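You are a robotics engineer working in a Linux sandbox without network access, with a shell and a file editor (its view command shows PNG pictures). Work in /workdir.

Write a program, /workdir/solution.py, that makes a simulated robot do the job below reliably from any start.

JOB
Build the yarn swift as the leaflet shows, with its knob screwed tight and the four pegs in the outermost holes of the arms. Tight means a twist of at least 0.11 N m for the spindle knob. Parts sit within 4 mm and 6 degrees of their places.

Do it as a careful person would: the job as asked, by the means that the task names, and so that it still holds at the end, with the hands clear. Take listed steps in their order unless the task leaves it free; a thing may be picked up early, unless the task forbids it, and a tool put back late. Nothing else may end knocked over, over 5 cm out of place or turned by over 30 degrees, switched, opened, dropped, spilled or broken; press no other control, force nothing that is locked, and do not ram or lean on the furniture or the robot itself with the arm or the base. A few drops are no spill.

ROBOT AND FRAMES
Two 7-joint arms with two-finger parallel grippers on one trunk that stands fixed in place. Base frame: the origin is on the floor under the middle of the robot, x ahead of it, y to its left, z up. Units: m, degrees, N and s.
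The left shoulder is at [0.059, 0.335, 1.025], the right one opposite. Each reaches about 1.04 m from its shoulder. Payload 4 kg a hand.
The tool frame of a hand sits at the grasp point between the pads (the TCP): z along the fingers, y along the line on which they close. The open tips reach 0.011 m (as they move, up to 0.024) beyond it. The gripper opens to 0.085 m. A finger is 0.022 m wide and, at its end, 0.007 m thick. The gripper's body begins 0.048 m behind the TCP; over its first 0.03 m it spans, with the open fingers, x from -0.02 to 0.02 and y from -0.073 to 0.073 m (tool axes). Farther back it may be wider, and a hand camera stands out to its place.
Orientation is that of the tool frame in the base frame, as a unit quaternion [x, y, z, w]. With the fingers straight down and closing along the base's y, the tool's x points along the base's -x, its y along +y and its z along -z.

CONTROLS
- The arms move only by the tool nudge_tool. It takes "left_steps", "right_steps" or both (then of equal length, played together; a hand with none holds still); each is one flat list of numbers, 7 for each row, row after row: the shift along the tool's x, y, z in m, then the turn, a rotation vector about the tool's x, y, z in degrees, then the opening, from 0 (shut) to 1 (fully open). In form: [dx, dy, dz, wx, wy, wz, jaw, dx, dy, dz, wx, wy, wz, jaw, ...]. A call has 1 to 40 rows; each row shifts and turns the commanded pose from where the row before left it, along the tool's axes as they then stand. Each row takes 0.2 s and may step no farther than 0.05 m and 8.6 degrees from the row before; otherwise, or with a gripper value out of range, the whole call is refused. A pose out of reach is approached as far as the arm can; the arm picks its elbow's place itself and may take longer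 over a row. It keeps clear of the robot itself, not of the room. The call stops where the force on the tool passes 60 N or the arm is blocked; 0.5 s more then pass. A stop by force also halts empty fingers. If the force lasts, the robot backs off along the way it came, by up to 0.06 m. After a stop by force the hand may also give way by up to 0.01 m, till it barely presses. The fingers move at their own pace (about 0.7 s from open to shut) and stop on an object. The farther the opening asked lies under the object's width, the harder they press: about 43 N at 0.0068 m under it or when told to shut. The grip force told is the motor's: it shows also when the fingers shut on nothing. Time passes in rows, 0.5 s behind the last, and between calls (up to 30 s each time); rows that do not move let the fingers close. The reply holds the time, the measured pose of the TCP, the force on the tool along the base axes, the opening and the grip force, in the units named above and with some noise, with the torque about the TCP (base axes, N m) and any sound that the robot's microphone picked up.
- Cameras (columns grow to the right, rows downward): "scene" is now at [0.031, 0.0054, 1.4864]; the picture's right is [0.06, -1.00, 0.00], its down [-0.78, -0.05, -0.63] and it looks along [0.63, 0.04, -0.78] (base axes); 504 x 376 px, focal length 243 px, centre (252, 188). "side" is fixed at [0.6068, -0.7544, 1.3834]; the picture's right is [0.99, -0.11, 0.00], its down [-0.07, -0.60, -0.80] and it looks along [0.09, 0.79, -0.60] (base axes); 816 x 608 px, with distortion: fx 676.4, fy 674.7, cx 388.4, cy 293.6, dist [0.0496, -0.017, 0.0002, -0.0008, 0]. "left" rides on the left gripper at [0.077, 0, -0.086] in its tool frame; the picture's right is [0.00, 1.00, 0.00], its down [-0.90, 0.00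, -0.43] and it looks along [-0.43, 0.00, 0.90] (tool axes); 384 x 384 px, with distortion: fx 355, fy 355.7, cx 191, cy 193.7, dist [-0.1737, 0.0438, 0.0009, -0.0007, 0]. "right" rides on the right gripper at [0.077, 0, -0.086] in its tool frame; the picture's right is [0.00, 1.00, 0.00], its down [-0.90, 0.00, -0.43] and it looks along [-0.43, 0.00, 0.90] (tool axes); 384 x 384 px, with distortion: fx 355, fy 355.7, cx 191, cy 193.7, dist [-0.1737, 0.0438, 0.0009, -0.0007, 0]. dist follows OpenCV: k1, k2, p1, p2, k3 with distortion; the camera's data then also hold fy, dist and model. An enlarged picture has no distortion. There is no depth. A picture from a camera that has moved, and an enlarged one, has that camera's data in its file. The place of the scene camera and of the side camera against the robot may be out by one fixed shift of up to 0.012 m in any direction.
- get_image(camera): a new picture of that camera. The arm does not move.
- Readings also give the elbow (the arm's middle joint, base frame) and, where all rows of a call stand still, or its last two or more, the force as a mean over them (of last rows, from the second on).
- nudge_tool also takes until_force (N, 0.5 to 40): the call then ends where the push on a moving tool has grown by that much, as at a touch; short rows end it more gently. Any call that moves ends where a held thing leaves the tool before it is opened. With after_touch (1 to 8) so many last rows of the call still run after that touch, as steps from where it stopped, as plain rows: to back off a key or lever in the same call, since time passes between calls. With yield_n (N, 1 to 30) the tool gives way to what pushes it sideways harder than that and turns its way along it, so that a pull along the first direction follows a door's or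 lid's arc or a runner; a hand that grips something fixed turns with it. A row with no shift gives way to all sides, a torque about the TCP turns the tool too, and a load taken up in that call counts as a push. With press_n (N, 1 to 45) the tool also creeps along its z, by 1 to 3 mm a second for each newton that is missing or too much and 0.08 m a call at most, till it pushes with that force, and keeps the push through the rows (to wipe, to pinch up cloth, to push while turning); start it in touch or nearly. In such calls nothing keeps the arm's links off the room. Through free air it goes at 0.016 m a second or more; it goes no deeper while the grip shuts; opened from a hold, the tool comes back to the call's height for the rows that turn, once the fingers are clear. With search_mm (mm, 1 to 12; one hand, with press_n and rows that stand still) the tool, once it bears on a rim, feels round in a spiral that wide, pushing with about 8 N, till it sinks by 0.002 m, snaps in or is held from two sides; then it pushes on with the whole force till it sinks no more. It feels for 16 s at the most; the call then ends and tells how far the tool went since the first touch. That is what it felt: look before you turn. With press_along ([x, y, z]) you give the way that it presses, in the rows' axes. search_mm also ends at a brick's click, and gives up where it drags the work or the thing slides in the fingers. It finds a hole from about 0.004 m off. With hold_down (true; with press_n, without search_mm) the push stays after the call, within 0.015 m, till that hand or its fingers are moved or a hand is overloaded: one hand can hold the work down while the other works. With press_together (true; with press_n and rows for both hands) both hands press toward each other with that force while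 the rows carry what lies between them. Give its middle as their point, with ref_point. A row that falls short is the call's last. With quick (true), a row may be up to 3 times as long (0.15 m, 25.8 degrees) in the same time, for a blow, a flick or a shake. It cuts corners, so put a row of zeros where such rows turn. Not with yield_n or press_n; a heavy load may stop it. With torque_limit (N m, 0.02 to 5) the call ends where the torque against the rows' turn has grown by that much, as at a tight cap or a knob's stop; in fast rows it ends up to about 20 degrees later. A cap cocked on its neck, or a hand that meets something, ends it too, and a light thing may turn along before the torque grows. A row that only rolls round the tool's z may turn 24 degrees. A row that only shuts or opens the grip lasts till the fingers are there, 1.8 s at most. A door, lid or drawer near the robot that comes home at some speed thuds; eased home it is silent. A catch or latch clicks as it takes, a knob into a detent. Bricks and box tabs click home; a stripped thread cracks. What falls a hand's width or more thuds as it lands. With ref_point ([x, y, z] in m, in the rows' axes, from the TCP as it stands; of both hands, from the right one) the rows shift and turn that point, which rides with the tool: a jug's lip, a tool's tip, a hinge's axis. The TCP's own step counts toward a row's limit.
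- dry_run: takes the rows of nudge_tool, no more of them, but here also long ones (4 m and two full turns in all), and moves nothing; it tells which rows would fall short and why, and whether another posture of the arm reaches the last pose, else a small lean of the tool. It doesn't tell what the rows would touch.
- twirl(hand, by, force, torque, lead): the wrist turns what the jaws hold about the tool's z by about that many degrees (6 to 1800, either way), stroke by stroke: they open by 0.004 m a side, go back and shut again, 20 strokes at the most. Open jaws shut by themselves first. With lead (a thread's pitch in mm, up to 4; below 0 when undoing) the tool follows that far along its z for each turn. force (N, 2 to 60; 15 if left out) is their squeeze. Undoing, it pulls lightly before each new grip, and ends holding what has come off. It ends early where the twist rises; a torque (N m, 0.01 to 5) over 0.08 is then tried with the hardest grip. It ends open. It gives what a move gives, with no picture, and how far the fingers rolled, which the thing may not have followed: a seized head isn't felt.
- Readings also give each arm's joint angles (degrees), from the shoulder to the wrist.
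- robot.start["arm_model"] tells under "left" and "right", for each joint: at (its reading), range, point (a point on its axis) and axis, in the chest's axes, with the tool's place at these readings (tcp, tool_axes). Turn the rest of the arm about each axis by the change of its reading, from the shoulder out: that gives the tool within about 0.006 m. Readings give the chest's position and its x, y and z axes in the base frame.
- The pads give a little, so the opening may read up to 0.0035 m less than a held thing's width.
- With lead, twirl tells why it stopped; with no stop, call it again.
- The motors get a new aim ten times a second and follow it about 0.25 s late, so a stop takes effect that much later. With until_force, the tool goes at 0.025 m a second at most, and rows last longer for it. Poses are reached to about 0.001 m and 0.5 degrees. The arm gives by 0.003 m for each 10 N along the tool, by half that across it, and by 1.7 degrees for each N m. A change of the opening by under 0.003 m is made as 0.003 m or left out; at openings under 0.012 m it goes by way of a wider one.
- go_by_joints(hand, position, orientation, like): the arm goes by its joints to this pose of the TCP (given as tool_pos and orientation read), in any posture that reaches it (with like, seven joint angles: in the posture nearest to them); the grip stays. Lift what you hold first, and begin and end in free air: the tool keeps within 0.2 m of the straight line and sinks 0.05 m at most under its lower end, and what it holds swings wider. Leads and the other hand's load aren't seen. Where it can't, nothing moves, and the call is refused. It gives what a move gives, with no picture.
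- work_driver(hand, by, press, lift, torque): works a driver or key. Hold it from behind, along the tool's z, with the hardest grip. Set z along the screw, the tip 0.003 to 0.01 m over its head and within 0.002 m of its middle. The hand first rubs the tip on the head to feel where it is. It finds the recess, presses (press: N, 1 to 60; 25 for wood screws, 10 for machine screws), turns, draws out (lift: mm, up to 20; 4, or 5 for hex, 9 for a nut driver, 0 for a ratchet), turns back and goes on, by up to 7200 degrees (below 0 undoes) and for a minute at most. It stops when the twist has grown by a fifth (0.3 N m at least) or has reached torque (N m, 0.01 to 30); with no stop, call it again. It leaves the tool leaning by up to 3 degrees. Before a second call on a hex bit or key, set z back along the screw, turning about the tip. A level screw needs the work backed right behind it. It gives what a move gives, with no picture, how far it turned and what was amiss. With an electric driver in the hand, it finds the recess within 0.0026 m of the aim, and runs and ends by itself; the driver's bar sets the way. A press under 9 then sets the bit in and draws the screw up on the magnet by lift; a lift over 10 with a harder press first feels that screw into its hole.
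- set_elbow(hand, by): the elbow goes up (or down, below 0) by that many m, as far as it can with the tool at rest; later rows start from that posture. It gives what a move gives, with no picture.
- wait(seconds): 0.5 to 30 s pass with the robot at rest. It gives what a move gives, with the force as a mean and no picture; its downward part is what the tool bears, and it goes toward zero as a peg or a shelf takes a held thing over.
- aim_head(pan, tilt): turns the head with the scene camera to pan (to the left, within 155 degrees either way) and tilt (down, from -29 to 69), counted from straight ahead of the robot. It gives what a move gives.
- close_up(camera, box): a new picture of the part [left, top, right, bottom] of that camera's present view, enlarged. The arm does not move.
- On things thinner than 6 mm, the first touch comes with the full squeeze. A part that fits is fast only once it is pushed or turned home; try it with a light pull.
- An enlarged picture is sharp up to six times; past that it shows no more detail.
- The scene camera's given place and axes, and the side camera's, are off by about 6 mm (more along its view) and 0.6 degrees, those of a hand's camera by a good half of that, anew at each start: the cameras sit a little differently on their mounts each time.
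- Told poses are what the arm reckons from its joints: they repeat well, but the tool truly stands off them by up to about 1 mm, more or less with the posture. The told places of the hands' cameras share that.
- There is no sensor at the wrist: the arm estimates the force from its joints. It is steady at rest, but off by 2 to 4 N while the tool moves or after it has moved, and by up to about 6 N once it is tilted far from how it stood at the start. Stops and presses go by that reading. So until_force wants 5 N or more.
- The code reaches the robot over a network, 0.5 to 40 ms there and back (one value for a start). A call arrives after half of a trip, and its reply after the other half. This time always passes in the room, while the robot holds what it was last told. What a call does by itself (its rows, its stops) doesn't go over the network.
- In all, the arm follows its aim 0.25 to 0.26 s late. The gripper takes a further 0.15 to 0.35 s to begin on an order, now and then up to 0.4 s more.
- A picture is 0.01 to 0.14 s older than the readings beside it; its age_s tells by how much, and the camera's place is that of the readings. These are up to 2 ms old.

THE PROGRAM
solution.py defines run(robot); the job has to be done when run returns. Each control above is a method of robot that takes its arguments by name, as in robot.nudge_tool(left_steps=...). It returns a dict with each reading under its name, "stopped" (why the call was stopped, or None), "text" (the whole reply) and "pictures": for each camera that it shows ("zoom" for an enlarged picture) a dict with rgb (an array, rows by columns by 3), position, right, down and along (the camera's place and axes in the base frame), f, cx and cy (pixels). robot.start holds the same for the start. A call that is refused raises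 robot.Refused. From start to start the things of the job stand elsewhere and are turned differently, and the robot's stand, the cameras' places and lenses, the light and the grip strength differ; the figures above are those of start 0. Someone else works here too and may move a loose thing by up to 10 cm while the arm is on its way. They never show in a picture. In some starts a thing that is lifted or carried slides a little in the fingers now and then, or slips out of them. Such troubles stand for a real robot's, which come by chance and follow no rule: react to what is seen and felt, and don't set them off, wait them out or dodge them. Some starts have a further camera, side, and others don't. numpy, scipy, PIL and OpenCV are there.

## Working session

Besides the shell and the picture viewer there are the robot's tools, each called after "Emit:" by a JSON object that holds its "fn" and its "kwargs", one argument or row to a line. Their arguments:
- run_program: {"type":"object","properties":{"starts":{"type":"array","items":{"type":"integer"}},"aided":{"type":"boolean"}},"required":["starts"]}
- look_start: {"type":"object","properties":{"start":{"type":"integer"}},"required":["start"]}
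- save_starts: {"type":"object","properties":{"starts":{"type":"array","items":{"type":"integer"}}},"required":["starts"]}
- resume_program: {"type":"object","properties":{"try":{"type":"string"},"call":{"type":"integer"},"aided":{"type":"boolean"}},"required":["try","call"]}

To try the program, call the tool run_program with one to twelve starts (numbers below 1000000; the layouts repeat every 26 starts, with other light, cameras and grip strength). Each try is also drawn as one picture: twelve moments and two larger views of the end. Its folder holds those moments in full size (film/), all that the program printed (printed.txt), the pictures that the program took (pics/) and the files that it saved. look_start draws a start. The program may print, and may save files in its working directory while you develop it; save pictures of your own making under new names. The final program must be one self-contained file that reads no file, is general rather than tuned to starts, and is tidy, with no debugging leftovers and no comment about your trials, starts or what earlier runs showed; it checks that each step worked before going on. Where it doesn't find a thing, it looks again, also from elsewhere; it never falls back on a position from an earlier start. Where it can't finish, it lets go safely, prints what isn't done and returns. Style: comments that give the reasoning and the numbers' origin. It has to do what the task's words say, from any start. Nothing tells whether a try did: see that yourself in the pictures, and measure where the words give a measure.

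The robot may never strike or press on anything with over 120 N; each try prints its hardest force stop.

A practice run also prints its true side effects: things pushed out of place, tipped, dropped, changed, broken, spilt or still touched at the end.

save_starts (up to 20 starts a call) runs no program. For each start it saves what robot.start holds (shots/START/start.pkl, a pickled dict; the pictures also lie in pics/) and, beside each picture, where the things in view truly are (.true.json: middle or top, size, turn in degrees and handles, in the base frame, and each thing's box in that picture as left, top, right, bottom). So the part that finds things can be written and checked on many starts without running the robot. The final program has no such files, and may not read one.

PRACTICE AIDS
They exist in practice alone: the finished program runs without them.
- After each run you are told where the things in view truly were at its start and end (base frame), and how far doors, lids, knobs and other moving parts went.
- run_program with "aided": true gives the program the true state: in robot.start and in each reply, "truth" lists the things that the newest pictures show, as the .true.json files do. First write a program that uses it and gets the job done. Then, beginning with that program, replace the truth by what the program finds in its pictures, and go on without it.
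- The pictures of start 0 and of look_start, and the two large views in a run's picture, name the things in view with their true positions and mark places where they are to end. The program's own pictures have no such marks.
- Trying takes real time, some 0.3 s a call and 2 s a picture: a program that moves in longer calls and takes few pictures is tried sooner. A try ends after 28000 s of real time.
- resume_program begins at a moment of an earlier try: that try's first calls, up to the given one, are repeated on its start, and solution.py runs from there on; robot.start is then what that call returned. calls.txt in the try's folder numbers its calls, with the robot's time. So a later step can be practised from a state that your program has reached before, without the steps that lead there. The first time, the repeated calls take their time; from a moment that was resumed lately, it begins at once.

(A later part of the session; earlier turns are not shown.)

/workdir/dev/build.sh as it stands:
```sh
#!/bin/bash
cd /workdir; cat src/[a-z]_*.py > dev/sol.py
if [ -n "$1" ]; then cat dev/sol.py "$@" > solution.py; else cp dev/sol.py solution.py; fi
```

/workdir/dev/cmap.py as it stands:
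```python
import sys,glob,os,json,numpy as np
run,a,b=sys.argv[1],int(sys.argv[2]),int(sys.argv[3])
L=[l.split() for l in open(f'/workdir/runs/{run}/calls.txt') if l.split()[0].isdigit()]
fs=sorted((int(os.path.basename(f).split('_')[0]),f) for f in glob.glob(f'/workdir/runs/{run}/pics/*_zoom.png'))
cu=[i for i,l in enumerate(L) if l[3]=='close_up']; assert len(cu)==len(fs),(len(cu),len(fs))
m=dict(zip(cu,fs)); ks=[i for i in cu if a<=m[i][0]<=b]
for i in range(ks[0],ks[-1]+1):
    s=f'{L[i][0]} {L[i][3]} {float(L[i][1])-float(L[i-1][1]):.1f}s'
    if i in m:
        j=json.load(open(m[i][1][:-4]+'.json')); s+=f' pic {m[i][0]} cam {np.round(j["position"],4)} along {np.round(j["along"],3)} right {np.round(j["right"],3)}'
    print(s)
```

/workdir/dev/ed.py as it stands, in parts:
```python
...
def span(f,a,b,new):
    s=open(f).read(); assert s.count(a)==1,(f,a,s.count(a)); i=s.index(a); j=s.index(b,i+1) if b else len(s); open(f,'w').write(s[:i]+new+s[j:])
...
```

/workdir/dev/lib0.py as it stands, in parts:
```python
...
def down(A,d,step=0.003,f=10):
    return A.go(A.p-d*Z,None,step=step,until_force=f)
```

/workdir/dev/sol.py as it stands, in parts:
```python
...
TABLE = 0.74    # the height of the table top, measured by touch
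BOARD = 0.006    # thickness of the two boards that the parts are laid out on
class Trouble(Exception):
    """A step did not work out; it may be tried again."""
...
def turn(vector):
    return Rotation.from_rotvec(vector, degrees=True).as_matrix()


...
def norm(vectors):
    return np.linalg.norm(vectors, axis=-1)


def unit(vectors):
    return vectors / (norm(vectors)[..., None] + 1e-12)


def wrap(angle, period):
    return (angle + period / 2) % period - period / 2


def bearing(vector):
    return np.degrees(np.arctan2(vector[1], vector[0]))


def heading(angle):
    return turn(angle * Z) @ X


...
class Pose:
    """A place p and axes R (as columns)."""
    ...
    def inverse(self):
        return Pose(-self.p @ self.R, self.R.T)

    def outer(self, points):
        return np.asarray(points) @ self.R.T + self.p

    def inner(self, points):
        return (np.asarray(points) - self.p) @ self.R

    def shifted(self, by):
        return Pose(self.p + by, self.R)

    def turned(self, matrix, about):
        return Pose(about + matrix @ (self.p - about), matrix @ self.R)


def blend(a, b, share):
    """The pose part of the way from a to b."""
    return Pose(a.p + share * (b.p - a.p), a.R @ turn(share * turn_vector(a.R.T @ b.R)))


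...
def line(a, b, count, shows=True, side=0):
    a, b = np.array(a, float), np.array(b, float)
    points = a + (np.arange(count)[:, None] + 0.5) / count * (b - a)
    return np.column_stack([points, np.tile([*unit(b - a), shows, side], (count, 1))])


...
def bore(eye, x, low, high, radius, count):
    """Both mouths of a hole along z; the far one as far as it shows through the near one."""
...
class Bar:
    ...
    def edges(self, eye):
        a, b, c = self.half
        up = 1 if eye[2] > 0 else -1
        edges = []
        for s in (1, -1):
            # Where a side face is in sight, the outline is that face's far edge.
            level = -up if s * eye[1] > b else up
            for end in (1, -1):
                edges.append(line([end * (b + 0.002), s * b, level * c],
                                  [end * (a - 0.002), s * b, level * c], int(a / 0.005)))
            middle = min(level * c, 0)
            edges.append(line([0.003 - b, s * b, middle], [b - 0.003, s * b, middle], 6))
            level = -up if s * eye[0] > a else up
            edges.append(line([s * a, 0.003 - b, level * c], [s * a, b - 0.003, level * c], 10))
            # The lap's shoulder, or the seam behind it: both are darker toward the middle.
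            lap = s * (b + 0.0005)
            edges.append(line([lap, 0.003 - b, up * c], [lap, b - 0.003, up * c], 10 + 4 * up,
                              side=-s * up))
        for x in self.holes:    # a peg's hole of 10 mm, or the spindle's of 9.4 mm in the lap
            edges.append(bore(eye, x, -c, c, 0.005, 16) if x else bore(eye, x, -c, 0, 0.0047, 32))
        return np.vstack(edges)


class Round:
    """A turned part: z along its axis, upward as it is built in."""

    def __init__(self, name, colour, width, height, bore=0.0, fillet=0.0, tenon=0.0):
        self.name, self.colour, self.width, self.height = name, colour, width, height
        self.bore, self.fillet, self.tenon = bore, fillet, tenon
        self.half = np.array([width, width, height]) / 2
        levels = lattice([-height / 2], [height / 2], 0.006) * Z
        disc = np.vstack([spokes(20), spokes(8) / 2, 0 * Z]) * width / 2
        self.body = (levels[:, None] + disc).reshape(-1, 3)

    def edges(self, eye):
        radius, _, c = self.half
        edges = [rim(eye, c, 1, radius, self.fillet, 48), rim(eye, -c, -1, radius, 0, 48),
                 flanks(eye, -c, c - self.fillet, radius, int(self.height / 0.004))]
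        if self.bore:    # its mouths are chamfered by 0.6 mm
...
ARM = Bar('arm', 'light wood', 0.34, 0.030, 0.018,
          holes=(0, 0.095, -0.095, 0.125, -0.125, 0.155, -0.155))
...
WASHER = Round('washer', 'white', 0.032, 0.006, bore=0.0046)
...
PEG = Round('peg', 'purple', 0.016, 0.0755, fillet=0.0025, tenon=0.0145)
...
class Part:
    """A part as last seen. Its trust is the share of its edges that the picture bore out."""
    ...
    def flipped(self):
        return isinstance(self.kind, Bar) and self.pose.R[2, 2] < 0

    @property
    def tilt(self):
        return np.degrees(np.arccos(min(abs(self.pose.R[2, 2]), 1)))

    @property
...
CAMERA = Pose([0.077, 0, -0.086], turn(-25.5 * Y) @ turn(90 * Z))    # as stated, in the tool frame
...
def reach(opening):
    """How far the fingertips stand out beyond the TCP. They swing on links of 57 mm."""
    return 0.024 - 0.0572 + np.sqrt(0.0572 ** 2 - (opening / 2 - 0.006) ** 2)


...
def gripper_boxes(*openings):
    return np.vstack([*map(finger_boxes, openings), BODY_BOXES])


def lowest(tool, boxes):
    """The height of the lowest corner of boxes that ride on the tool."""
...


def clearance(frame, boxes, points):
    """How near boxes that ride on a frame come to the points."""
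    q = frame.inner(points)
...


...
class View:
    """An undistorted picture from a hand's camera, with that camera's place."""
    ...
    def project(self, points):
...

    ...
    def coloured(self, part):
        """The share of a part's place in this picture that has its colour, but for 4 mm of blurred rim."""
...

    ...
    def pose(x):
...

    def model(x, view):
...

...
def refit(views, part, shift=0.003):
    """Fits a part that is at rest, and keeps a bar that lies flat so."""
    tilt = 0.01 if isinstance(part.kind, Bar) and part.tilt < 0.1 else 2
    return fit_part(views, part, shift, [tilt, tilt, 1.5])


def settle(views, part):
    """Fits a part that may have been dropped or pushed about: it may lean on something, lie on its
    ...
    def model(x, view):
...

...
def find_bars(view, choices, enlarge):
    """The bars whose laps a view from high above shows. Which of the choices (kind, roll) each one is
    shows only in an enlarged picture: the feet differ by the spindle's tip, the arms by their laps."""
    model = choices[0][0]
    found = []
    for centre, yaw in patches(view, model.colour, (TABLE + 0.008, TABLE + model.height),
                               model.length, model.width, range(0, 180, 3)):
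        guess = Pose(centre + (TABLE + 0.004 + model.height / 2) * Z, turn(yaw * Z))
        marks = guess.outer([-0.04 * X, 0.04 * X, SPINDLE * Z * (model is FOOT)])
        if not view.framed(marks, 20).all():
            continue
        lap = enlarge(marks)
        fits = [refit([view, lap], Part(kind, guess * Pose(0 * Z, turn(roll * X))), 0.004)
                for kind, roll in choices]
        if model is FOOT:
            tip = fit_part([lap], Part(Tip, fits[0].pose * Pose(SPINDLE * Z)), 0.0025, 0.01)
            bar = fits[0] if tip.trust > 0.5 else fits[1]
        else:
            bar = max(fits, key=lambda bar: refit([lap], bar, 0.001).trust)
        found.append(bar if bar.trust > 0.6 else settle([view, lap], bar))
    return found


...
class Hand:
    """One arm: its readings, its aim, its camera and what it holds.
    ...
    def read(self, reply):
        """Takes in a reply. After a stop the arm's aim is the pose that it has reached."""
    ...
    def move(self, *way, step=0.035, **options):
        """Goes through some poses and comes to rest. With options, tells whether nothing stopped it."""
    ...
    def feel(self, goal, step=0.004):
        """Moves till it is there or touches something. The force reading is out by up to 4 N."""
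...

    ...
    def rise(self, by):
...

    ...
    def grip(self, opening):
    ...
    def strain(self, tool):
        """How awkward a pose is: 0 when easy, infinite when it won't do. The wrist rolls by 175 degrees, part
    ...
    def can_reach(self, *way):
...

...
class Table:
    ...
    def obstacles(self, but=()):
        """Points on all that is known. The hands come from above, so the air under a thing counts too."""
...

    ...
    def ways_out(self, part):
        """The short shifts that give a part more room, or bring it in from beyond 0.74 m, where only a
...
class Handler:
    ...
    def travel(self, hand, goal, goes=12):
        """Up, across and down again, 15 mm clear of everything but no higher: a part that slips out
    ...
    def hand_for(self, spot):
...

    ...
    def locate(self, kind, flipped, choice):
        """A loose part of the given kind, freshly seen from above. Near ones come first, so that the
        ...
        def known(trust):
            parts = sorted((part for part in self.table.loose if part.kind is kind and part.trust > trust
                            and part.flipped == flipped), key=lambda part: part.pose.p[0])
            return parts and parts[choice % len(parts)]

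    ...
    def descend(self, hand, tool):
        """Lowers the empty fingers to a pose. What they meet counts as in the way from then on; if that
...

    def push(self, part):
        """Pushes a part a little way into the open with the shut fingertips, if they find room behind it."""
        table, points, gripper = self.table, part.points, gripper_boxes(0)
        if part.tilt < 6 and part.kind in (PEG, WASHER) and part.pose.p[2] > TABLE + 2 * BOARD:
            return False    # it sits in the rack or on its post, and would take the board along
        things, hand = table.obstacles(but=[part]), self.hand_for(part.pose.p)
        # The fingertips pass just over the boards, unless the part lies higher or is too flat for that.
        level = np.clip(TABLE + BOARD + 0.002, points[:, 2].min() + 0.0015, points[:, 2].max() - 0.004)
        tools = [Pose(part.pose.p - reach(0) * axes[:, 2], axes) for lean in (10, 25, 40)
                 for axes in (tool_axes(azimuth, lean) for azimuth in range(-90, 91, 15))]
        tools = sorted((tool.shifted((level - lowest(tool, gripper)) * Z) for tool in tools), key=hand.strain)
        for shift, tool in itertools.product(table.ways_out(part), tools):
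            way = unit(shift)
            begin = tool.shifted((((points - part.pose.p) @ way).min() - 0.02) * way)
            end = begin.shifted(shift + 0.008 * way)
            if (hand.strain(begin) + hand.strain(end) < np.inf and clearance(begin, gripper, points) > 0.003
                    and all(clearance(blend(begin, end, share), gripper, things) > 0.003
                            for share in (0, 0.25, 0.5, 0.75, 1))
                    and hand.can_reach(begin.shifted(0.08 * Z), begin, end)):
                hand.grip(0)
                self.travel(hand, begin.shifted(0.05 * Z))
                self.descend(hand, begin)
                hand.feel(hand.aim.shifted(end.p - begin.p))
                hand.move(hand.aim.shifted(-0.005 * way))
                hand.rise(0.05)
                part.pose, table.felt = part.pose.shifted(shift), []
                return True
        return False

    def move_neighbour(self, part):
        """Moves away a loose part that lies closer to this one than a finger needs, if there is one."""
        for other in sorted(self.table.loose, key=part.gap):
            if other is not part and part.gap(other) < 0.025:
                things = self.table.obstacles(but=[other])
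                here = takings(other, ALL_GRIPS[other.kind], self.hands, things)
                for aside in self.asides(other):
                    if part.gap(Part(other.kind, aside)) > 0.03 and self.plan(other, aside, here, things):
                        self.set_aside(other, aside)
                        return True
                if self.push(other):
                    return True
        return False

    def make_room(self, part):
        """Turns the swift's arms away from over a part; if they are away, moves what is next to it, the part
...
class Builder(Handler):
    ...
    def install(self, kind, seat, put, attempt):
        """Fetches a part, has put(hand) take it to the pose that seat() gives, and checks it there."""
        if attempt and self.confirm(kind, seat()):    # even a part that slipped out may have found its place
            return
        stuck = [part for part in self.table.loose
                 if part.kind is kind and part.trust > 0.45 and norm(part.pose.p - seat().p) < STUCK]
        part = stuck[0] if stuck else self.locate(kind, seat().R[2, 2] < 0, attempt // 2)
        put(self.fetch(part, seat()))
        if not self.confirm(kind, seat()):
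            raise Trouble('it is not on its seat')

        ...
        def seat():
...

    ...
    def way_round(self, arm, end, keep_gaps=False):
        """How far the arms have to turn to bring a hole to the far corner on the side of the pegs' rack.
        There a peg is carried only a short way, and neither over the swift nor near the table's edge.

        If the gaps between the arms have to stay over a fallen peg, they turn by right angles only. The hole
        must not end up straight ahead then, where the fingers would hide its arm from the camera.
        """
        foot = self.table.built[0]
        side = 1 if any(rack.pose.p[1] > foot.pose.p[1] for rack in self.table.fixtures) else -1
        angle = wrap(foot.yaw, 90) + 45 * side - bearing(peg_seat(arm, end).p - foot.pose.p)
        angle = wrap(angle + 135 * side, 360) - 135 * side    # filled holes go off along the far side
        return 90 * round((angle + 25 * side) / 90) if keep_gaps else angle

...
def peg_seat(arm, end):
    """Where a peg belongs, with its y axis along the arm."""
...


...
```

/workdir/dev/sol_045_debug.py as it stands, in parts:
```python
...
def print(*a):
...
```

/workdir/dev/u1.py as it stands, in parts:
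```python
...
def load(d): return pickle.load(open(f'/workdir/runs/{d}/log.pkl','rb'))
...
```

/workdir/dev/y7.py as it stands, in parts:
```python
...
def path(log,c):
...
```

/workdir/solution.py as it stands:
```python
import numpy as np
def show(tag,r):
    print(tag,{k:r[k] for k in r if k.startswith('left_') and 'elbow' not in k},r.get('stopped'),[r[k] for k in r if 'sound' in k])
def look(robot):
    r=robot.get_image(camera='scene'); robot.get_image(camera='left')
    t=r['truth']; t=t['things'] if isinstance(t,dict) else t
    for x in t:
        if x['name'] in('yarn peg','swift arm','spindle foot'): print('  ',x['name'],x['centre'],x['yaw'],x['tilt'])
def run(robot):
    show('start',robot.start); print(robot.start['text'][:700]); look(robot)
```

Emit:
{"fn": "resume_program", "kwargs": {
  "try": "055_start82",
  "call": 772,
  "aided": true
}}

```text
start 82: the program ran to its end; ended at 1172 s after 2 calls; force stops 0; side effects: ys peg2 is still touched; picture: runs/058_start82/film.png
truly, at the start (base frame, m): spindle foot middle [0.691, -0.011, 0.789], turned 120.0 degrees; cross foot middle [0.695, 0.236, 0.758], turned 1.0 degrees; spindle spacer middle [0.66, -0.32, 0.761], turned 98.0 degrees; nylon washer middle [0.735, -0.335, 0.757], turned -90.0 degrees; nylon washer middle [0.795, -0.335, 0.757], turned -90.0 degrees; swift arm middle [0.694, 0.304, 0.755], turned 1.0 degrees; swift arm middle [0.692, 0.37, 0.755], turned 1.0 degrees; yarn peg middle [0.615, -0.255, 0.792], turned -90.0 degrees; yarn peg middle [0.672, -0.255, 0.792], turned -90.0 degrees; yarn peg middle [0.729, -0.255, 0.792], turned -90.0 degrees; yarn peg middle [0.786, -0.255, 0.792], turned -90.0 degrees; spindle knob middle [0.539, -0.286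, 0.751], turned 77.0 degrees; peg board middle [0.7, -0.295, 0.751], turned -90.0 degrees
truly, at the end (base frame, m): spindle foot middle [0.634, -0.029, 0.789], turned 90.0 degrees; cross foot middle [0.634, -0.029, 0.752], turned -1.0 degrees; spindle spacer middle [0.635, -0.029, 0.779], turned 56.0 degrees; nylon washer middle [0.634, -0.029, 0.821], turned -140.0 degrees; swift arm middle [0.634, -0.029, 0.809], turned -78.0 degrees; swift arm middle [0.634, -0.029, 0.809], turned 13.0 degrees; yarn peg middle [0.665, -0.18, 0.848], turned 25.0 degrees; yarn peg middle [0.484, -0.064, 0.847], turned 107.0 degrees; yarn peg middle [0.603, 0.122, 0.848], turned 113.0 degrees; yarn peg middle [0.785, 0.006, 0.849], turned 13.0 degrees; spindle knob middle [0.634, -0.029, 0.836], turned 77.0 degrees; peg board middle [0.7, -0.295, 0.751], turned -90.0 degrees; arm board middle [0.694, 0.303, 0.743], turned -89.0 degrees
start {'left_tool_pos': [0.4775, -0.0614, 0.8862], 'left_orientation': [0.95, -0.247, 0.184, 0.047], 'left_force': [-1.1, -0.2, -1.5], 'left_moment': [-0.05, -0.18, 0.21], 'left_opening': 0.0156, 'left_grip_force': 43.7, 'left_joint angles': [31.1, 34.7, -23.3, 98.3, 38.4, 33.7, -48.6]} None []
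clock: 1171.6
left_tool_pos: [0.4775, -0.0614, 0.8862]
left_orientation: [0.95, -0.247, 0.184, 0.047]
left_force: [-1.1, -0.2, -1.5]
left_moment: [-0.05, -0.18, 0.21]
left_opening: 0.0156
left_grip_force: 43.7
left_joint angles: [31.1, 34.7, -23.3, 98.3, 38.4, 33.7, -48.6]
left_elbow: [0.2661, 0.212, 1.372]
right_tool_pos: [0.5794, -0.4, 1.0304]
right_orientation: [0.976, -0.001, 0.217, 0.001]
right_force: [-0.2, 0.4, 1.0]
right_moment: [-0.07, 0.1, -0.03]
right_opening: 0.0853
right_grip_force: 0.1
right_joint angles: [-9.2, 14.4, 1.4, 98.4, -6.8, 42.7, 14.3]
right_elbow: [0.162, -0.3518, 1.4321]
left joints allow a turn about the tool's z of: [250.0, -210.0]
chest position: [-0.0, 0.0, 1.0
   spindle foot [0.634, -0.029, 0.789] 90.0 0
   swift arm [0.634, -0.029, 0.809] -78.0 0
   swift arm [0.634, -0.029, 0.809] 13.0 180
   yarn peg [0.665, -0.18, 0.848] 25.0 0
   yarn peg [0.484, -0.064, 0.847] 107.0 0
   yarn peg [0.603, 0.122, 0.848] 113.0 0
   yarn peg [0.785, 0.006, 0.849] 13.0 0
```

```bash
cd /workdir; cat > dev/x7.py <<'E'

def run(robot):
    import pickle
    st=dict(pickle.load(open('/workdir/runs/054_start70/log.pkl','rb'))[0][2]); st.update({k:v for k,v in robot.start.items() if k!='pictures'})
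    class R:
        start=st; Refused=robot.Refused
        def __getattr__(s,n): return getattr(robot,n)
    h=Hand(R(),'left'); h.jaw=0.0
    def truth():
        t=robot.get_image(camera='scene')['truth']; t=t['things'] if isinstance(t,dict) else t
        return [x for x in t if x['name']=='yarn peg'],[x for x in t if x['name']=='swift arm'],[x for x in t if x['name']=='spindle foot'][0]
    pegs,arms,foot=truth(); peg=min(pegs,key=lambda p:norm(p['centre']-h.pose.p)); inhand=h.pose.inner(peg['centre'])
    sign=1
    for k,err in enumerate(ERRS):
        hub=np.array(foot['centre']); p=h.aim.outer(inhand); r0=norm((p-hub)[:2]); b0=bearing(p-hub); way=[]
        for s in np.linspace(0,1,62):
            q=hub+(r0+s*(0.155+err/1000-r0))*heading(b0+s*90*sign); q[2]=p[2]
            way.append(h.aim.turned(turn(s*TW*sign*Z),p).shifted(q-p))
        h.move(*way); sign=-sign; old=hub
        pegs,arms,foot=truth()
        bad=[(x['centre'],x['tilt']) for x in pegs if x['tilt']>6 or not .845<x['centre'][2]<.851]
        print(k,err,'foot',((foot['centre']-old)*1000).round()[:2],'bad',bad,flush=True)
        if bad: break
TW=-45; ERRS=[0]*10+[-2.5,2.5]*4+[2.5,-2.5]*4+[-4,4]*4
E
dev/build.sh dev/x7.py
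```

```text
(no output)
```

Emit:
{"fn": "resume_program", "kwargs": {
  "try": "055_start82",
  "call": 771,
  "aided": true
}}

```text
start 82: the program ran to its end; ended at 1440 s after 61 calls; force stops 0; side effects: ys peg2 is still touched; picture: runs/059_start82/film.png
truly, at the start (base frame, m): spindle foot middle [0.691, -0.011, 0.789], turned 120.0 degrees; cross foot middle [0.695, 0.236, 0.758], turned 1.0 degrees; spindle spacer middle [0.66, -0.32, 0.761], turned 98.0 degrees; nylon washer middle [0.735, -0.335, 0.757], turned -90.0 degrees; nylon washer middle [0.795, -0.335, 0.757], turned -90.0 degrees; swift arm middle [0.694, 0.304, 0.755], turned 1.0 degrees; swift arm middle [0.692, 0.37, 0.755], turned 1.0 degrees; yarn peg middle [0.615, -0.255, 0.792], turned -90.0 degrees; yarn peg middle [0.672, -0.255, 0.792], turned -90.0 degrees; yarn peg middle [0.729, -0.255, 0.792], turned -90.0 degrees; yarn peg middle [0.786, -0.255, 0.792], turned -90.0 degrees; spindle knob middle [0.539, -0.286, 0.751], turned 77.0 degrees; peg board middle [0.7, -0.295, 0.751], turned -90.0 degrees
truly, at the end (base frame, m): spindle foot middle [0.634, -0.029, 0.789], turned 90.0 degrees; cross foot middle [0.634, -0.029, 0.752], turned -1.0 degrees; spindle spacer middle [0.634, -0.029, 0.779], turned 51.0 degrees; nylon washer middle [0.634, -0.03, 0.821], turned 155.0 degrees; swift arm middle [0.634, -0.03, 0.809], turned -135.0 degrees; swift arm middle [0.634, -0.03, 0.809], turned -46.0 degrees; yarn peg middle [0.516, -0.128, 0.854], turned 88.0 degrees; yarn peg middle [0.527, 0.081, 0.846], turned 135.0 degrees; yarn peg middle [0.802, 0.122, 0.785], turned 102.0 degrees; yarn peg middle [0.737, -0.15, 0.748], turned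 47.0 degrees; spindle knob middle [0.635, -0.029, 0.836], turned 77.0 degrees; arm board middle [0.694, 0.303, 0.743], turned -89.0 degrees; peg board middle [0.7, -0.295, 0.751], turned -90.0 degrees
0 0 foot [0. 0.] bad []
1 0 foot [0. 0.] bad []
2 0 foot [0. 0.] bad []
3 0 foot [0. 0.] bad []
4 0 foot [0. 0.] bad []
5 0 foot [0. 0.] bad []
6 0 foot [0. 0.] bad []
7 0 foot [0. 0.] bad []
8 0 foot [0. 0.] bad []
9 0 foot [0. 0.] bad []
10 -2.5 foot [0. 0.] bad []
11 2.5 foot [0. 0.] bad []
12 -2.5 foot [0. 0.] bad []
13 2.5 foot [0. 0.] bad []
14 -2.5 foot [0. 0.] bad []
15 2.5 foot [0. 0.] bad []
16 -2.5 foot [0. 0.] bad []
17 2.5 foot [0. 0.] bad []
18 2.5 foot [0. 0.] bad []
19 -2.5 foot [0. 0.] bad [([0.516, -0.128, 0.854], 19), ([0.802, 0.122, 0.785], 180), ([0.737, -0.15, 0.748], 90)]
```

```bash
cd /workdir; sed -i 's/^TW=.*/TW=-45; ERRS=[4,-4]*8/' dev/x7.py; dev/build.sh dev/x7.py
```

```text
(no output)
```

Emit:
{"fn": "resume_program", "kwargs": {
  "try": "055_start82",
  "call": 771,
  "aided": true
}}

```text
start 82: the program ran to its end; ended at 1357 s after 43 calls; force stops 0; side effects: ys peg2 is still touched; picture: runs/060_start82/film.png
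truly, at the start (base frame, m): spindle foot middle [0.691, -0.011, 0.789], turned 120.0 degrees; cross foot middle [0.695, 0.236, 0.758], turned 1.0 degrees; spindle spacer middle [0.66, -0.32, 0.761], turned 98.0 degrees; nylon washer middle [0.735, -0.335, 0.757], turned -90.0 degrees; nylon washer middle [0.795, -0.335, 0.757], turned -90.0 degrees; swift arm middle [0.694, 0.304, 0.755], turned 1.0 degrees; swift arm middle [0.692, 0.37, 0.755], turned 1.0 degrees; yarn peg middle [0.615, -0.255, 0.792], turned -90.0 degrees; yarn peg middle [0.672, -0.255, 0.792], turned -90.0 degrees; yarn peg middle [0.729, -0.255, 0.792], turned -90.0 degrees; yarn peg middle [0.786, -0.255, 0.792], turned -90.0 degrees; spindle knob middle [0.539, -0.286, 0.751], turned 77.0 degrees; peg board middle [0.7, -0.295, 0.751], turned -90.0 degrees
truly, at the end (base frame, m): spindle foot middle [0.636, -0.031, 0.789], turned 89.0 degrees; cross foot middle [0.635, -0.031, 0.752], turned -1.0 degrees; spindle spacer middle [0.636, -0.032, 0.779], turned 41.0 degrees; nylon washer middle [0.636, -0.032, 0.821], turned -176.0 degrees; swift arm middle [0.636, -0.032, 0.809], turned -131.0 degrees; swift arm middle [0.636, -0.032, 0.809], turned -42.0 degrees; yarn peg middle [0.636, -0.178, 0.748], turned -107.0 degrees; yarn peg middle [0.521, 0.07, 0.847], turned 135.0 degrees; yarn peg middle [0.738, 0.084, 0.847], turned 46.0 degrees; yarn peg middle [0.66, 0.155, 0.748], turned -12.0 degrees; spindle knob middle [0.636, -0.031, 0.836], turned 77.0 degrees; arm board middle [0.694, 0.303, 0.743], turned -89.0 degrees; peg board middle [0.7, -0.295, 0.751], turned -90.0 degrees
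0 4 foot [-1.  0.] bad []
1 -4 foot [1. 0.] bad []
2 4 foot [ 0. -1.] bad []
3 -4 foot [2. 0.] bad []
4 4 foot [-2.  0.] bad []
5 -4 foot [1. 0.] bad []
6 4 foot [-1. -1.] bad []
7 -4 foot [1. 0.] bad []
8 4 foot [-1.  0.] bad []
9 -4 foot [1. 0.] bad []
10 4 foot [-1.  0.] bad []
11 -4 foot [1. 0.] bad []
12 4 foot [-1.  0.] bad []
13 -4 foot [2. 0.] bad [([0.636, -0.178, 0.748], 90), ([0.66, 0.155, 0.748], 90)]
```

```bash
cd /workdir; python3 - <<'E'
s=open('dev/x7.py').read()
s=s.replace("    sign=1\n","""    sign=1
    h.grip(0.03); p=np.array(peg['centre']); h.move(h.aim.turned(turn(-45*Z),p)); h.grip(0.019); print('opening',h.opening); inhand=h.aim.inner(p)
""").replace("'bad',bad,","'arm',arms[0]['yaw'],'bad',bad,")
s=s[:s.index('TW=-45')]+'TW=90; ERRS=[4,-4]*10+[-4,4]*10+[0]*10\n'
open('dev/x8.py','w').write(s)
E
dev/build.sh dev/x8.py
```

```text
(no output)
```

Emit:
{"fn": "resume_program", "kwargs": {
  "try": "055_start82",
  "call": 771,
  "aided": true
}}

```text
start 82: the program ran to its end; ended at 1514 s after 79 calls; force stops 0; side effects: ys peg2 is still touched; picture: runs/061_start82/film.png
truly, at the start (base frame, m): spindle foot middle [0.691, -0.011, 0.789], turned 120.0 degrees; cross foot middle [0.695, 0.236, 0.758], turned 1.0 degrees; spindle spacer middle [0.66, -0.32, 0.761], turned 98.0 degrees; nylon washer middle [0.735, -0.335, 0.757], turned -90.0 degrees; nylon washer middle [0.795, -0.335, 0.757], turned -90.0 degrees; swift arm middle [0.694, 0.304, 0.755], turned 1.0 degrees; swift arm middle [0.692, 0.37, 0.755], turned 1.0 degrees; yarn peg middle [0.615, -0.255, 0.792], turned -90.0 degrees; yarn peg middle [0.672, -0.255, 0.792], turned -90.0 degrees; yarn peg middle [0.729, -0.255, 0.792],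 turned -90.0 degrees; yarn peg middle [0.786, -0.255, 0.792], turned -90.0 degrees; spindle knob middle [0.539, -0.286, 0.751], turned 77.0 degrees; peg board middle [0.7, -0.295, 0.751], turned -90.0 degrees
truly, at the end (base frame, m): spindle foot middle [0.634, -0.029, 0.789], turned 90.0 degrees; cross foot middle [0.634, -0.029, 0.752], turned -1.0 degrees; spindle spacer middle [0.634, -0.029, 0.779], turned 55.0 degrees; nylon washer middle [0.634, -0.03, 0.821], turned -112.0 degrees; swift arm middle [0.634, -0.03, 0.809], turned -50.0 degrees; swift arm middle [0.634, -0.03, 0.809], turned 41.0 degrees; yarn peg middle [0.733, -0.15, 0.848], turned 53.0 degrees; yarn peg middle [0.522, -0.134, 0.847], turned -153.0 degrees; yarn peg middle [0.533, 0.089, 0.848], turned 144.0 degrees; yarn peg middle [0.75, 0.073, 0.849], turned 41.0 degrees; spindle knob middle [0.634, -0.029, 0.836], turned 77.0 degrees; peg board middle [0.7, -0.295, 0.751], turned -90.0 degrees
opening 0.0192
0 4 foot [0. 0.] arm -49.0 bad []
1 -4 foot [0. 0.] arm -132.0 bad []
2 4 foot [0. 0.] arm -49.0 bad []
3 -4 foot [0. 0.] arm -131.0 bad []
4 4 foot [0. 0.] arm -49.0 bad []
5 -4 foot [0. 0.] arm -131.0 bad []
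6 4 foot [0. 0.] arm -49.0 bad []
7 -4 foot [0. 0.] arm -131.0 bad []
8 4 foot [0. 0.] arm -50.0 bad []
9 -4 foot [0. 0.] arm -131.0 bad []
10 4 foot [0. 0.] arm -50.0 bad []
11 -4 foot [0. 0.] arm -132.0 bad []
12 4 foot [0. 0.] arm -50.0 bad []
13 -4 foot [0. 0.] arm -131.0 bad []
14 4 foot [0. 0.] arm -50.0 bad []
15 -4 foot [0. 0.] arm -131.0 bad []
16 4 foot [0. 0.] arm -50.0 bad []
17 -4 foot [0. 0.] arm -132.0 bad []
18 4 foot [0. 0.] arm -50.0 bad []
19 -4 foot [0. 0.] arm -131.0 bad []
20 -4 foot [0. 0.] arm -50.0 bad []
21 4 foot [0. 0.] arm -131.0 bad []
22 -4 foot [0. 0.] arm -50.0 bad []
23 4 foot [0. 0.] arm -131.0 bad []
24 -4 foot [0. 0.] arm -50.0 bad [([0.522, -0.134, 0.847], 7)]
```

```bash
cd /workdir; python3 - <<'E'
s=open('dev/x8.py').read()
s=s.replace("h.grip(0.019)","h.grip(0.017)").replace("h.move(*way); sign","h.grip(0.017); h.move(*way); h.grip(0.032); sign").replace("'arm',arms[0]['yaw'],","'arm',arms[0]['yaw'],'tilts',[x['tilt'] for x in pegs],")
s=s[:s.index('TW=90')]+'TW=90; ERRS=[4,-4]*10+[-4,4]*10+[0]*6\n'
open('dev/x8.py','w').write(s)
E
dev/build.sh dev/x8.py
```

```text
(no output)
```

Emit:
{"fn": "resume_program", "kwargs": {
  "try": "055_start82",
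  "call": 771,
  "aided": true
}}

```text
start 82: the program ran to its end; ended at 1652 s after 154 calls; force stops 0; side effects: ys peg3 on the floor; picture: runs/062_start82/film.png
truly, at the start (base frame, m): spindle foot middle [0.691, -0.011, 0.789], turned 120.0 degrees; cross foot middle [0.695, 0.236, 0.758], turned 1.0 degrees; spindle spacer middle [0.66, -0.32, 0.761], turned 98.0 degrees; nylon washer middle [0.735, -0.335, 0.757], turned -90.0 degrees; nylon washer middle [0.795, -0.335, 0.757], turned -90.0 degrees; swift arm middle [0.694, 0.304, 0.755], turned 1.0 degrees; swift arm middle [0.692, 0.37, 0.755], turned 1.0 degrees; yarn peg middle [0.615, -0.255, 0.792], turned -90.0 degrees; yarn peg middle [0.672, -0.255, 0.792], turned -90.0 degrees; yarn peg middle [0.729, -0.255, 0.792], turned -90.0 degrees; yarn peg middle [0.786, -0.255, 0.792], turned -90.0 degrees; spindle knob middle [0.539, -0.286, 0.751], turned 77.0 degrees; peg board middle [0.7, -0.295, 0.751], turned -90.0 degrees
truly, at the end (base frame, m): spindle foot middle [0.632, -0.028, 0.789], turned 90.0 degrees; cross foot middle [0.633, -0.028, 0.752], turned 0.0 degrees; spindle spacer middle [0.632, -0.028, 0.779], turned 53.0 degrees; nylon washer middle [0.633, -0.028, 0.821], turned 153.0 degrees; swift arm middle [0.632, -0.027, 0.809], turned -133.0 degrees; swift arm middle [0.632, -0.027, 0.809], turned -45.0 degrees; yarn peg middle [0.689, -0.17, 0.748], turned -95.0 degrees; yarn peg middle [0.522, 0.083, 0.847], turned 149.0 degrees; yarn peg middle [0.516, 0.074, 0.008], turned 125.0 degrees; yarn peg middle [0.752, -0.136, 0.854], turned 180.0 degrees; spindle knob middle [0.632, -0.028, 0.836], turned 78.0 degrees; arm board middle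 [0.694, 0.303, 0.743], turned -89.0 degrees; peg board middle [0.7, -0.295, 0.751], turned -90.0 degrees
opening 0.0172
0 4 foot [0. 0.] arm -48.0 tilts [0, 0, 0, 0] bad []
1 -4 foot [0. 0.] arm -132.0 tilts [0, 0, 0, 0] bad []
2 4 foot [0. 0.] arm -48.0 tilts [0, 0, 0, 0] bad []
3 -4 foot [0. 0.] arm -132.0 tilts [0, 0, 0, 0] bad []
4 4 foot [0. 0.] arm -48.0 tilts [0, 0, 0, 0] bad []
5 -4 foot [0. 0.] arm -132.0 tilts [0, 0, 0, 0] bad []
6 4 foot [0. 0.] arm -48.0 tilts [0, 0, 0, 0] bad []
7 -4 foot [0. 0.] arm -132.0 tilts [0, 0, 0, 0] bad []
8 4 foot [0. 0.] arm -49.0 tilts [0, 0, 0, 0] bad []
9 -4 foot [0. 0.] arm -133.0 tilts [0, 0, 0, 0] bad []
10 4 foot [0. 0.] arm -49.0 tilts [0, 0, 0, 0] bad []
11 -4 foot [0. 0.] arm -133.0 tilts [0, 0, 0, 0] bad []
12 4 foot [0. 0.] arm -48.0 tilts [0, 0, 0, 0] bad []
13 -4 foot [0. 0.] arm -132.0 tilts [0, 0, 0, 0] bad []
14 4 foot [0. 0.] arm -49.0 tilts [0, 0, 0, 0] bad []
15 -4 foot [0. 0.] arm -133.0 tilts [0, 0, 0, 0] bad []
16 4 foot [0. 0.] arm -49.0 tilts [0, 0, 0, 0] bad []
17 -4 foot [0. 0.] arm -133.0 tilts [0, 0, 0, 0] bad []
18 4 foot [0. 0.] arm -49.0 tilts [0, 0, 0, 0] bad []
19 -4 foot [0. 0.] arm -133.0 tilts [0, 0, 0, 0] bad []
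20 -4 foot [0. 0.] arm -48.0 tilts [0, 0, 0, 0] bad []
21 4 foot [0. 0.] arm -133.0 tilts [0, 0, 0, 0] bad []
22 -4 foot [0. 0.] arm -49.0 tilts [0, 0, 0, 0] bad []
23 4 foot [0. 0.] arm -133.0 tilts [0, 0, 0, 0] bad []
24 -4 foot [0. 0.] arm -49.0 tilts [0, 0, 0, 0] bad []
25 4 foot [0. 0.] arm -133.0 tilts [0, 0, 0, 0] bad []
26 -4 foot [0. 0.] arm -49.0 tilts [0, 0, 0, 0] bad []
27 4 foot [0. 0.] arm -133.0 tilts [0, 0, 0, 0] bad []
28 -4 foot [0. 0.] arm -49.0 tilts [0, 0, 0, 0] bad []
29 4 foot [-2.  1.] arm -133.0 tilts [90, 0, 90, 14] bad [([0.689, -0.17, 0.748], 90), ([0.516, 0.074, 0.008], 90), ([0.752, -0.136, 0.854], 14)]
```

```bash
cd /workdir; python3 - <<'E'
s=open('dev/x8.py').read()
s=s.replace("h.grip(0.017); h.move(*way); h.grip(0.032); sign","h.grip(0.023 if k<90 else 0); h.move(*way); h.grip(0.032); sign").replace("h.grip(0.017); print","h.grip(0.023); print")
s=s.replace("x['tilt']>6","x['tilt']>10")
s=s.replace("print(k,err,'foot'","(bad or k%10<2 or norm(foot['centre']-old)>.0005) and print(k,err,'foot'")
s=s[:s.index('TW=90')]+'TW=90; ERRS=[3,-3]*22+[-3,3]*23+[0]*70\n'
open('dev/x9.py','w').write(s)
E
dev/build.sh dev/x9.py
```

```text
(no output)
```

Emit:
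{"fn": "resume_program", "kwargs": {
  "try": "055_start82",
  "call": 771,
  "aided": true
}}

```text
start 82: the program ran to its end; ended at 1296 s after 44 calls; force stops 0; side effects: ys peg2 is still touched; picture: runs/063_start82/film.png
truly, at the start (base frame, m): spindle foot middle [0.691, -0.011, 0.789], turned 120.0 degrees; cross foot middle [0.695, 0.236, 0.758], turned 1.0 degrees; spindle spacer middle [0.66, -0.32, 0.761], turned 98.0 degrees; nylon washer middle [0.735, -0.335, 0.757], turned -90.0 degrees; nylon washer middle [0.795, -0.335, 0.757], turned -90.0 degrees; swift arm middle [0.694, 0.304, 0.755], turned 1.0 degrees; swift arm middle [0.692, 0.37, 0.755], turned 1.0 degrees; yarn peg middle [0.615, -0.255, 0.792], turned -90.0 degrees; yarn peg middle [0.672, -0.255, 0.792], turned -90.0 degrees; yarn peg middle [0.729, -0.255, 0.792], turned -90.0 degrees; yarn peg middle [0.786, -0.255, 0.792], turned -90.0 degrees; spindle knob middle [0.539, -0.286, 0.751], turned 77.0 degrees; peg board middle [0.7, -0.295, 0.751], turned -90.0 degrees
truly, at the end (base frame, m): spindle foot middle [0.625, -0.025, 0.789], turned 92.0 degrees; cross foot middle [0.625, -0.026, 0.752], turned 1.0 degrees; spindle spacer middle [0.626, -0.026, 0.779], turned 55.0 degrees; nylon washer middle [0.625, -0.025, 0.821], turned 163.0 degrees; swift arm middle [0.625, -0.025, 0.809], turned -131.0 degrees; swift arm middle [0.625, -0.025, 0.809], turned -42.0 degrees; yarn peg middle [0.71, -0.066, 0.748], turned -113.0 degrees; yarn peg middle [0.51, 0.082, 0.846], turned 92.0 degrees; yarn peg middle [0.862, 0.106, 0.748], turned -130.0 degrees; yarn peg middle [0.852, -0.011, 0.748], turned -47.0 degrees; spindle knob middle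 [0.625, -0.025, 0.836], turned 79.0 degrees; arm board middle [0.694, 0.303, 0.743], turned -89.0 degrees; peg board middle [0.7, -0.295, 0.751], turned -90.0 degrees
opening 0.0231
0 3 foot [0. 0.] arm -50.0 tilts [0, 0, 0, 0] bad []
1 -3 foot [0. 0.] arm -131.0 tilts [0, 0, 0, 0] bad []
7 -3 foot [-9.  4.] arm -131.0 tilts [90, 3, 90, 90] bad [([0.71, -0.066, 0.748], 90), ([0.862, 0.106, 0.748], 90), ([0.852, -0.011, 0.748], 90)]
```

```bash
cd /workdir; cat > dev/e12.py <<'E'
import sys; sys.path.insert(0,'dev'); from ed import *
sub(A,'''if x else bore(eye, x, -c, 0, 0.0047, 32))
        return np.vstack(edges)
''','''if x else bore(eye, x, -c, 0, 0.0047, 32))
        face, side = np.vstack(edges), self.profile(eye)
        (face if abs(eye[1]) > abs(eye[2]) else side)[:, 6] = 0
        return np.vstack([face, side])

    def profile(self, eye):
        """Seen from a narrow side: the outline of that side, with the lap cut out of it."""
        a, b, c = self.half
        near = np.copysign(b, eye[1])
        edges = []
        for s in (1, -1):
            # Where a broad face is in sight, the outline is that face's far edge.
            for begin, end, z in ((0, a, -c), (b, a, c), (0, b, 0)):
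                y = -near if (eye[2] - z) * (1 if z >= 0 else -1) > 0 else near
                edges.append(line([s * (begin + 0.002), y, z], [s * (end - 0.002), y, z], 16))
            edges += [line([s * a, near, 0.002 - c], [s * a, near, c - 0.002], 10),
                      line([s * b, near, 0.002], [s * b, near, c - 0.002], 10)]
        return np.vstack(edges)
''')
sub(A,'''        return isinstance(self.kind, Bar) and self.pose.R[2, 2] < 0
''','''        return isinstance(self.kind, Bar) and self.pose.R[2, 2] < 0

    @property
    def on_edge(self):
        return isinstance(self.kind, Bar) and self.tilt > 45
''')
sub(B,'''    """Fits a part that is at rest, and keeps a bar that lies flat so."""
    tilt = 0.01 if isinstance(part.kind, Bar) and part.tilt < 0.1 else 2
''','''    """Fits a part that is at rest, and keeps a level bar so."""
    tilt = 0.01 if isinstance(part.kind, Bar) and abs(wrap(part.tilt, 90)) < 0.1 else 2
''')
sub(B,'''        found.append(bar if bar.trust > 0.6 else settle([view, lap], bar))
''','''        if bar.trust < 0.6:    # after a fall, it may lean on something or stand on its narrow side
            raised = guess.shifted((model.width - model.height) / 2 * Z)
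            fits = [refit([view, lap], Part(bar.kind, raised * Pose(0 * Z, turn(roll * X))), 0.004)
                    for roll in (90, -90)]
            bar = max(settle([view, lap], bar), *fits, key=lambda bar: bar.trust - 0.1 * bar.on_edge)
        found.append(bar)
''')
sub(E,"and part.flipped == flipped), key","and (part.flipped == flipped or part.on_edge)), key")
span(E,'    def push(self, part):','    def move_neighbour','''    def shove(self, part, aim, shifts):
        """Moves the shut fingertips toward the point aim, and so the part by the first of the shifts for
        which they find room behind it. Tells whether there was one."""
        table, points, gripper = self.table, part.points, gripper_boxes(0)
        things, hand = table.obstacles(but=[part]), self.hand_for(part.pose.p)
        tools = [Pose(aim - reach(0) * axes[:, 2], axes) for lean in (10, 25, 40)
                 for axes in (tool_axes(azimuth, lean) for azimuth in range(-90, 91, 15))]
        tools = sorted((tool.shifted((aim[2] - lowest(tool, gripper)) * Z) for tool in tools), key=hand.strain)
        for shift, tool in itertools.product(shifts, tools):
            way = unit(shift)
            begin = tool.shifted((((points - part.pose.p) @ way).min() - 0.02) * way)
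            end = begin.shifted(shift + 0.008 * way)
            if (hand.strain(begin) + hand.strain(end) < np.inf and clearance(begin, gripper, points) > 0.003
                    and all(clearance(blend(begin, end, share), gripper, things) > 0.003
                            for share in (0, 0.25, 0.5, 0.75, 1))
                    and hand.can_reach(begin.shifted(0.08 * Z), begin, end)):
                hand.grip(0)
                self.travel(hand, begin.shifted(0.05 * Z))
                self.descend(hand, begin)
                hand.feel(hand.aim.shifted(end.p - begin.p))
                hand.move(hand.aim.shifted(-0.005 * way * (X + Y)))
                hand.rise(0.05)
                part.pose, table.felt = part.pose.shifted(shift * (X + Y)), []
                return True
        return False

    def push(self, part):
        """Pushes a part a little way into the open, if it can."""
        if part.tilt < 6 and part.kind in (PEG, WASHER) and part.pose.p[2] > TABLE + 2 * BOARD:
            return False    # it sits in the rack or on its post, and would take the board along
        # The fingertips pass just over the boards, unless the part lies higher or is too flat for that.
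        heights = part.points[:, 2]
        level = np.clip(TABLE + BOARD + 0.002, heights.min() + 0.0015, heights.max() - 0.004)
        return self.shove(part, part.pose.p * (X + Y) + level * Z, self.table.ways_out(part))

    def lay_flat(self, bar, flipped):
        """Tips over a bar that stands on its narrow side. The fingertips meet it beside the lap, and rise
        with its upper edge so that they don't hold that down. From 20 mm on, it goes by itself."""
        kind, way = bar.kind, unit(bar.pose.R[:, 2] * (X + Y)) * (1 if flipped else -1)
        landing = bar.pose.shifted(kind.width * way)
        aim = bar.pose.outer(0.03 * X) * (X + Y) + (TABLE + BOARD / 2 + kind.width) * Z
        if not (clearance(landing, np.array([[-kind.half, kind.half]]), self.table.obstacles([bar])) > 0.003
                and self.shove(bar, aim, [0.032 * way + 0.014 * Z])):
            self.make_room(bar)

''')
sub(F,'''        part = stuck[0] if stuck else self.locate(kind, seat().R[2, 2] < 0, attempt // 2)
''','''        flipped = seat().R[2, 2] < 0
        part = stuck[0] if stuck else self.locate(kind, flipped, attempt // 2)
        if part.on_edge:
            self.lay_flat(part, flipped)
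            raise Trouble('it stood on its narrow side')
''')
sub(F,'''        There a peg is carried only a short way, and neither over the swift nor near the table's edge.

''','''        There a peg is carried only a short way, and neither over the swift nor near the table's edge. The
        first peg goes to the other far corner, which saves two turns: any turn may jolt pegs out.

''')
sub(F,'''        angle = wrap(foot.yaw, 90) + 45 * side - bearing(peg_seat(arm, end).p - foot.pose.p)
''','''        corner = 45 * side if self.table.pegs or keep_gaps else -45 * side
        angle = wrap(foot.yaw, 90) + corner - bearing(peg_seat(arm, end).p - foot.pose.p)
''')
E
python3 dev/e12.py; dev/build.sh; awk 'length>110' solution.py
cat > dev/c2.py <<'E'
from u1 import *
import json
def V(run,n):
    f=f'/workdir/runs/{run}/pics/{n:03d}_zoom'; j=json.load(open(f+'.json')); j['rgb']=cv2.imread(f+'.png')[...,::-1]
    r,a=unit(np.array(j['right'])),unit(np.array(j['along'])); cam=Pose(j['position'],np.column_stack([r,np.cross(a,r),a]))
    return View(j,cam*CAMERA.inverse(),CAMERA,0.085)
for full,zs in((343,(344,345)),(367,(368,369)),(372,(373,)),(412,(413,414)),(316,(317,318))):
    v=V('055_start83',full); Zs=[V('055_start83',z) for z in zs]
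    enl=lambda pts:min(Zs,key=lambda z:norm(z.project(pts.mean(0))-z.size/2))
    print(full,[((b.pose.p*1000).round().tolist(),b.pose.R[:,2].round(2).tolist(),round(float(b.trust),2),round(float(v.coloured(b)),2)) for b in find_bars(v,((ARM,0),(ARM,180)),enl)])
E
python3 dev/c2.py; python3 dev/cmap.py 055_start83 332 345
```

```text
        tools = sorted((tool.shifted((aim[2] - lowest(tool, gripper)) * Z) for tool in tools), key=hand.strain)
343 [([692.0, 352.0, 756.0], [-0.0, 0.0, -1.0], 0.82, 0.98), ([683.0, 265.0, 762.0], [0.01, -1.0, -0.0], 0.99, 0.96)]
367 [([692.0, 352.0, 757.0], [-0.0, 0.0, -1.0], 0.9, 0.98), ([684.0, 265.0, 762.0], [0.01, -1.0, 0.0], 0.99, 0.99)]
372 [([684.0, 266.0, 762.0], [0.01, -1.0, -0.0], 0.96, 0.89)]
412 [([693.0, 352.0, 756.0], [0.0, 0.0, -1.0], 0.93, 0.98), ([684.0, 266.0, 764.0], [-0.01, 1.0, -0.0], 0.94, 0.95)]
316 [([689.0, 287.0, 756.0], [0.0, -0.0, 1.0], 0.94, 0.98), ([692.0, 353.0, 755.0], [0.0, 0.0, -1.0], 0.87, 0.98)]
295 close_up 0.0s pic 332 cam [0.6886 0.2863 0.8836] along [-0.064 -0.001 -0.998] right [ 0.029 -1.    -0.   ]
296 nudge_tool 1.7s
297 nudge_tool 1.3s
298 close_up 0.0s pic 336 cam [0.6886 0.2856 0.9232] along [-0.065 -0.001 -0.998] right [ 0.029 -1.    -0.001]
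299 nudge_tool 1.7s
300 nudge_tool 1.4s
301 go_by_joints 0.7s
302 nudge_tool 1.9s
303 nudge_tool 2.3s
304 nudge_tool 1.7s
305 close_up 0.0s pic 343 cam [0.647  0.2743 1.14  ] along [-0.011  0.002 -1.   ] right [ 0.002 -1.    -0.002]
306 close_up 0.3s pic 344 cam [0.647  0.2743 1.1399] along [-0.011  0.002 -1.   ] right [ 0.002 -1.    -0.002]
307 close_up 0.3s pic 345 cam [0.647  0.2743 1.1399] along [-0.011  0.002 -1.   ] right [ 0.002 -1.    -0.002]
```

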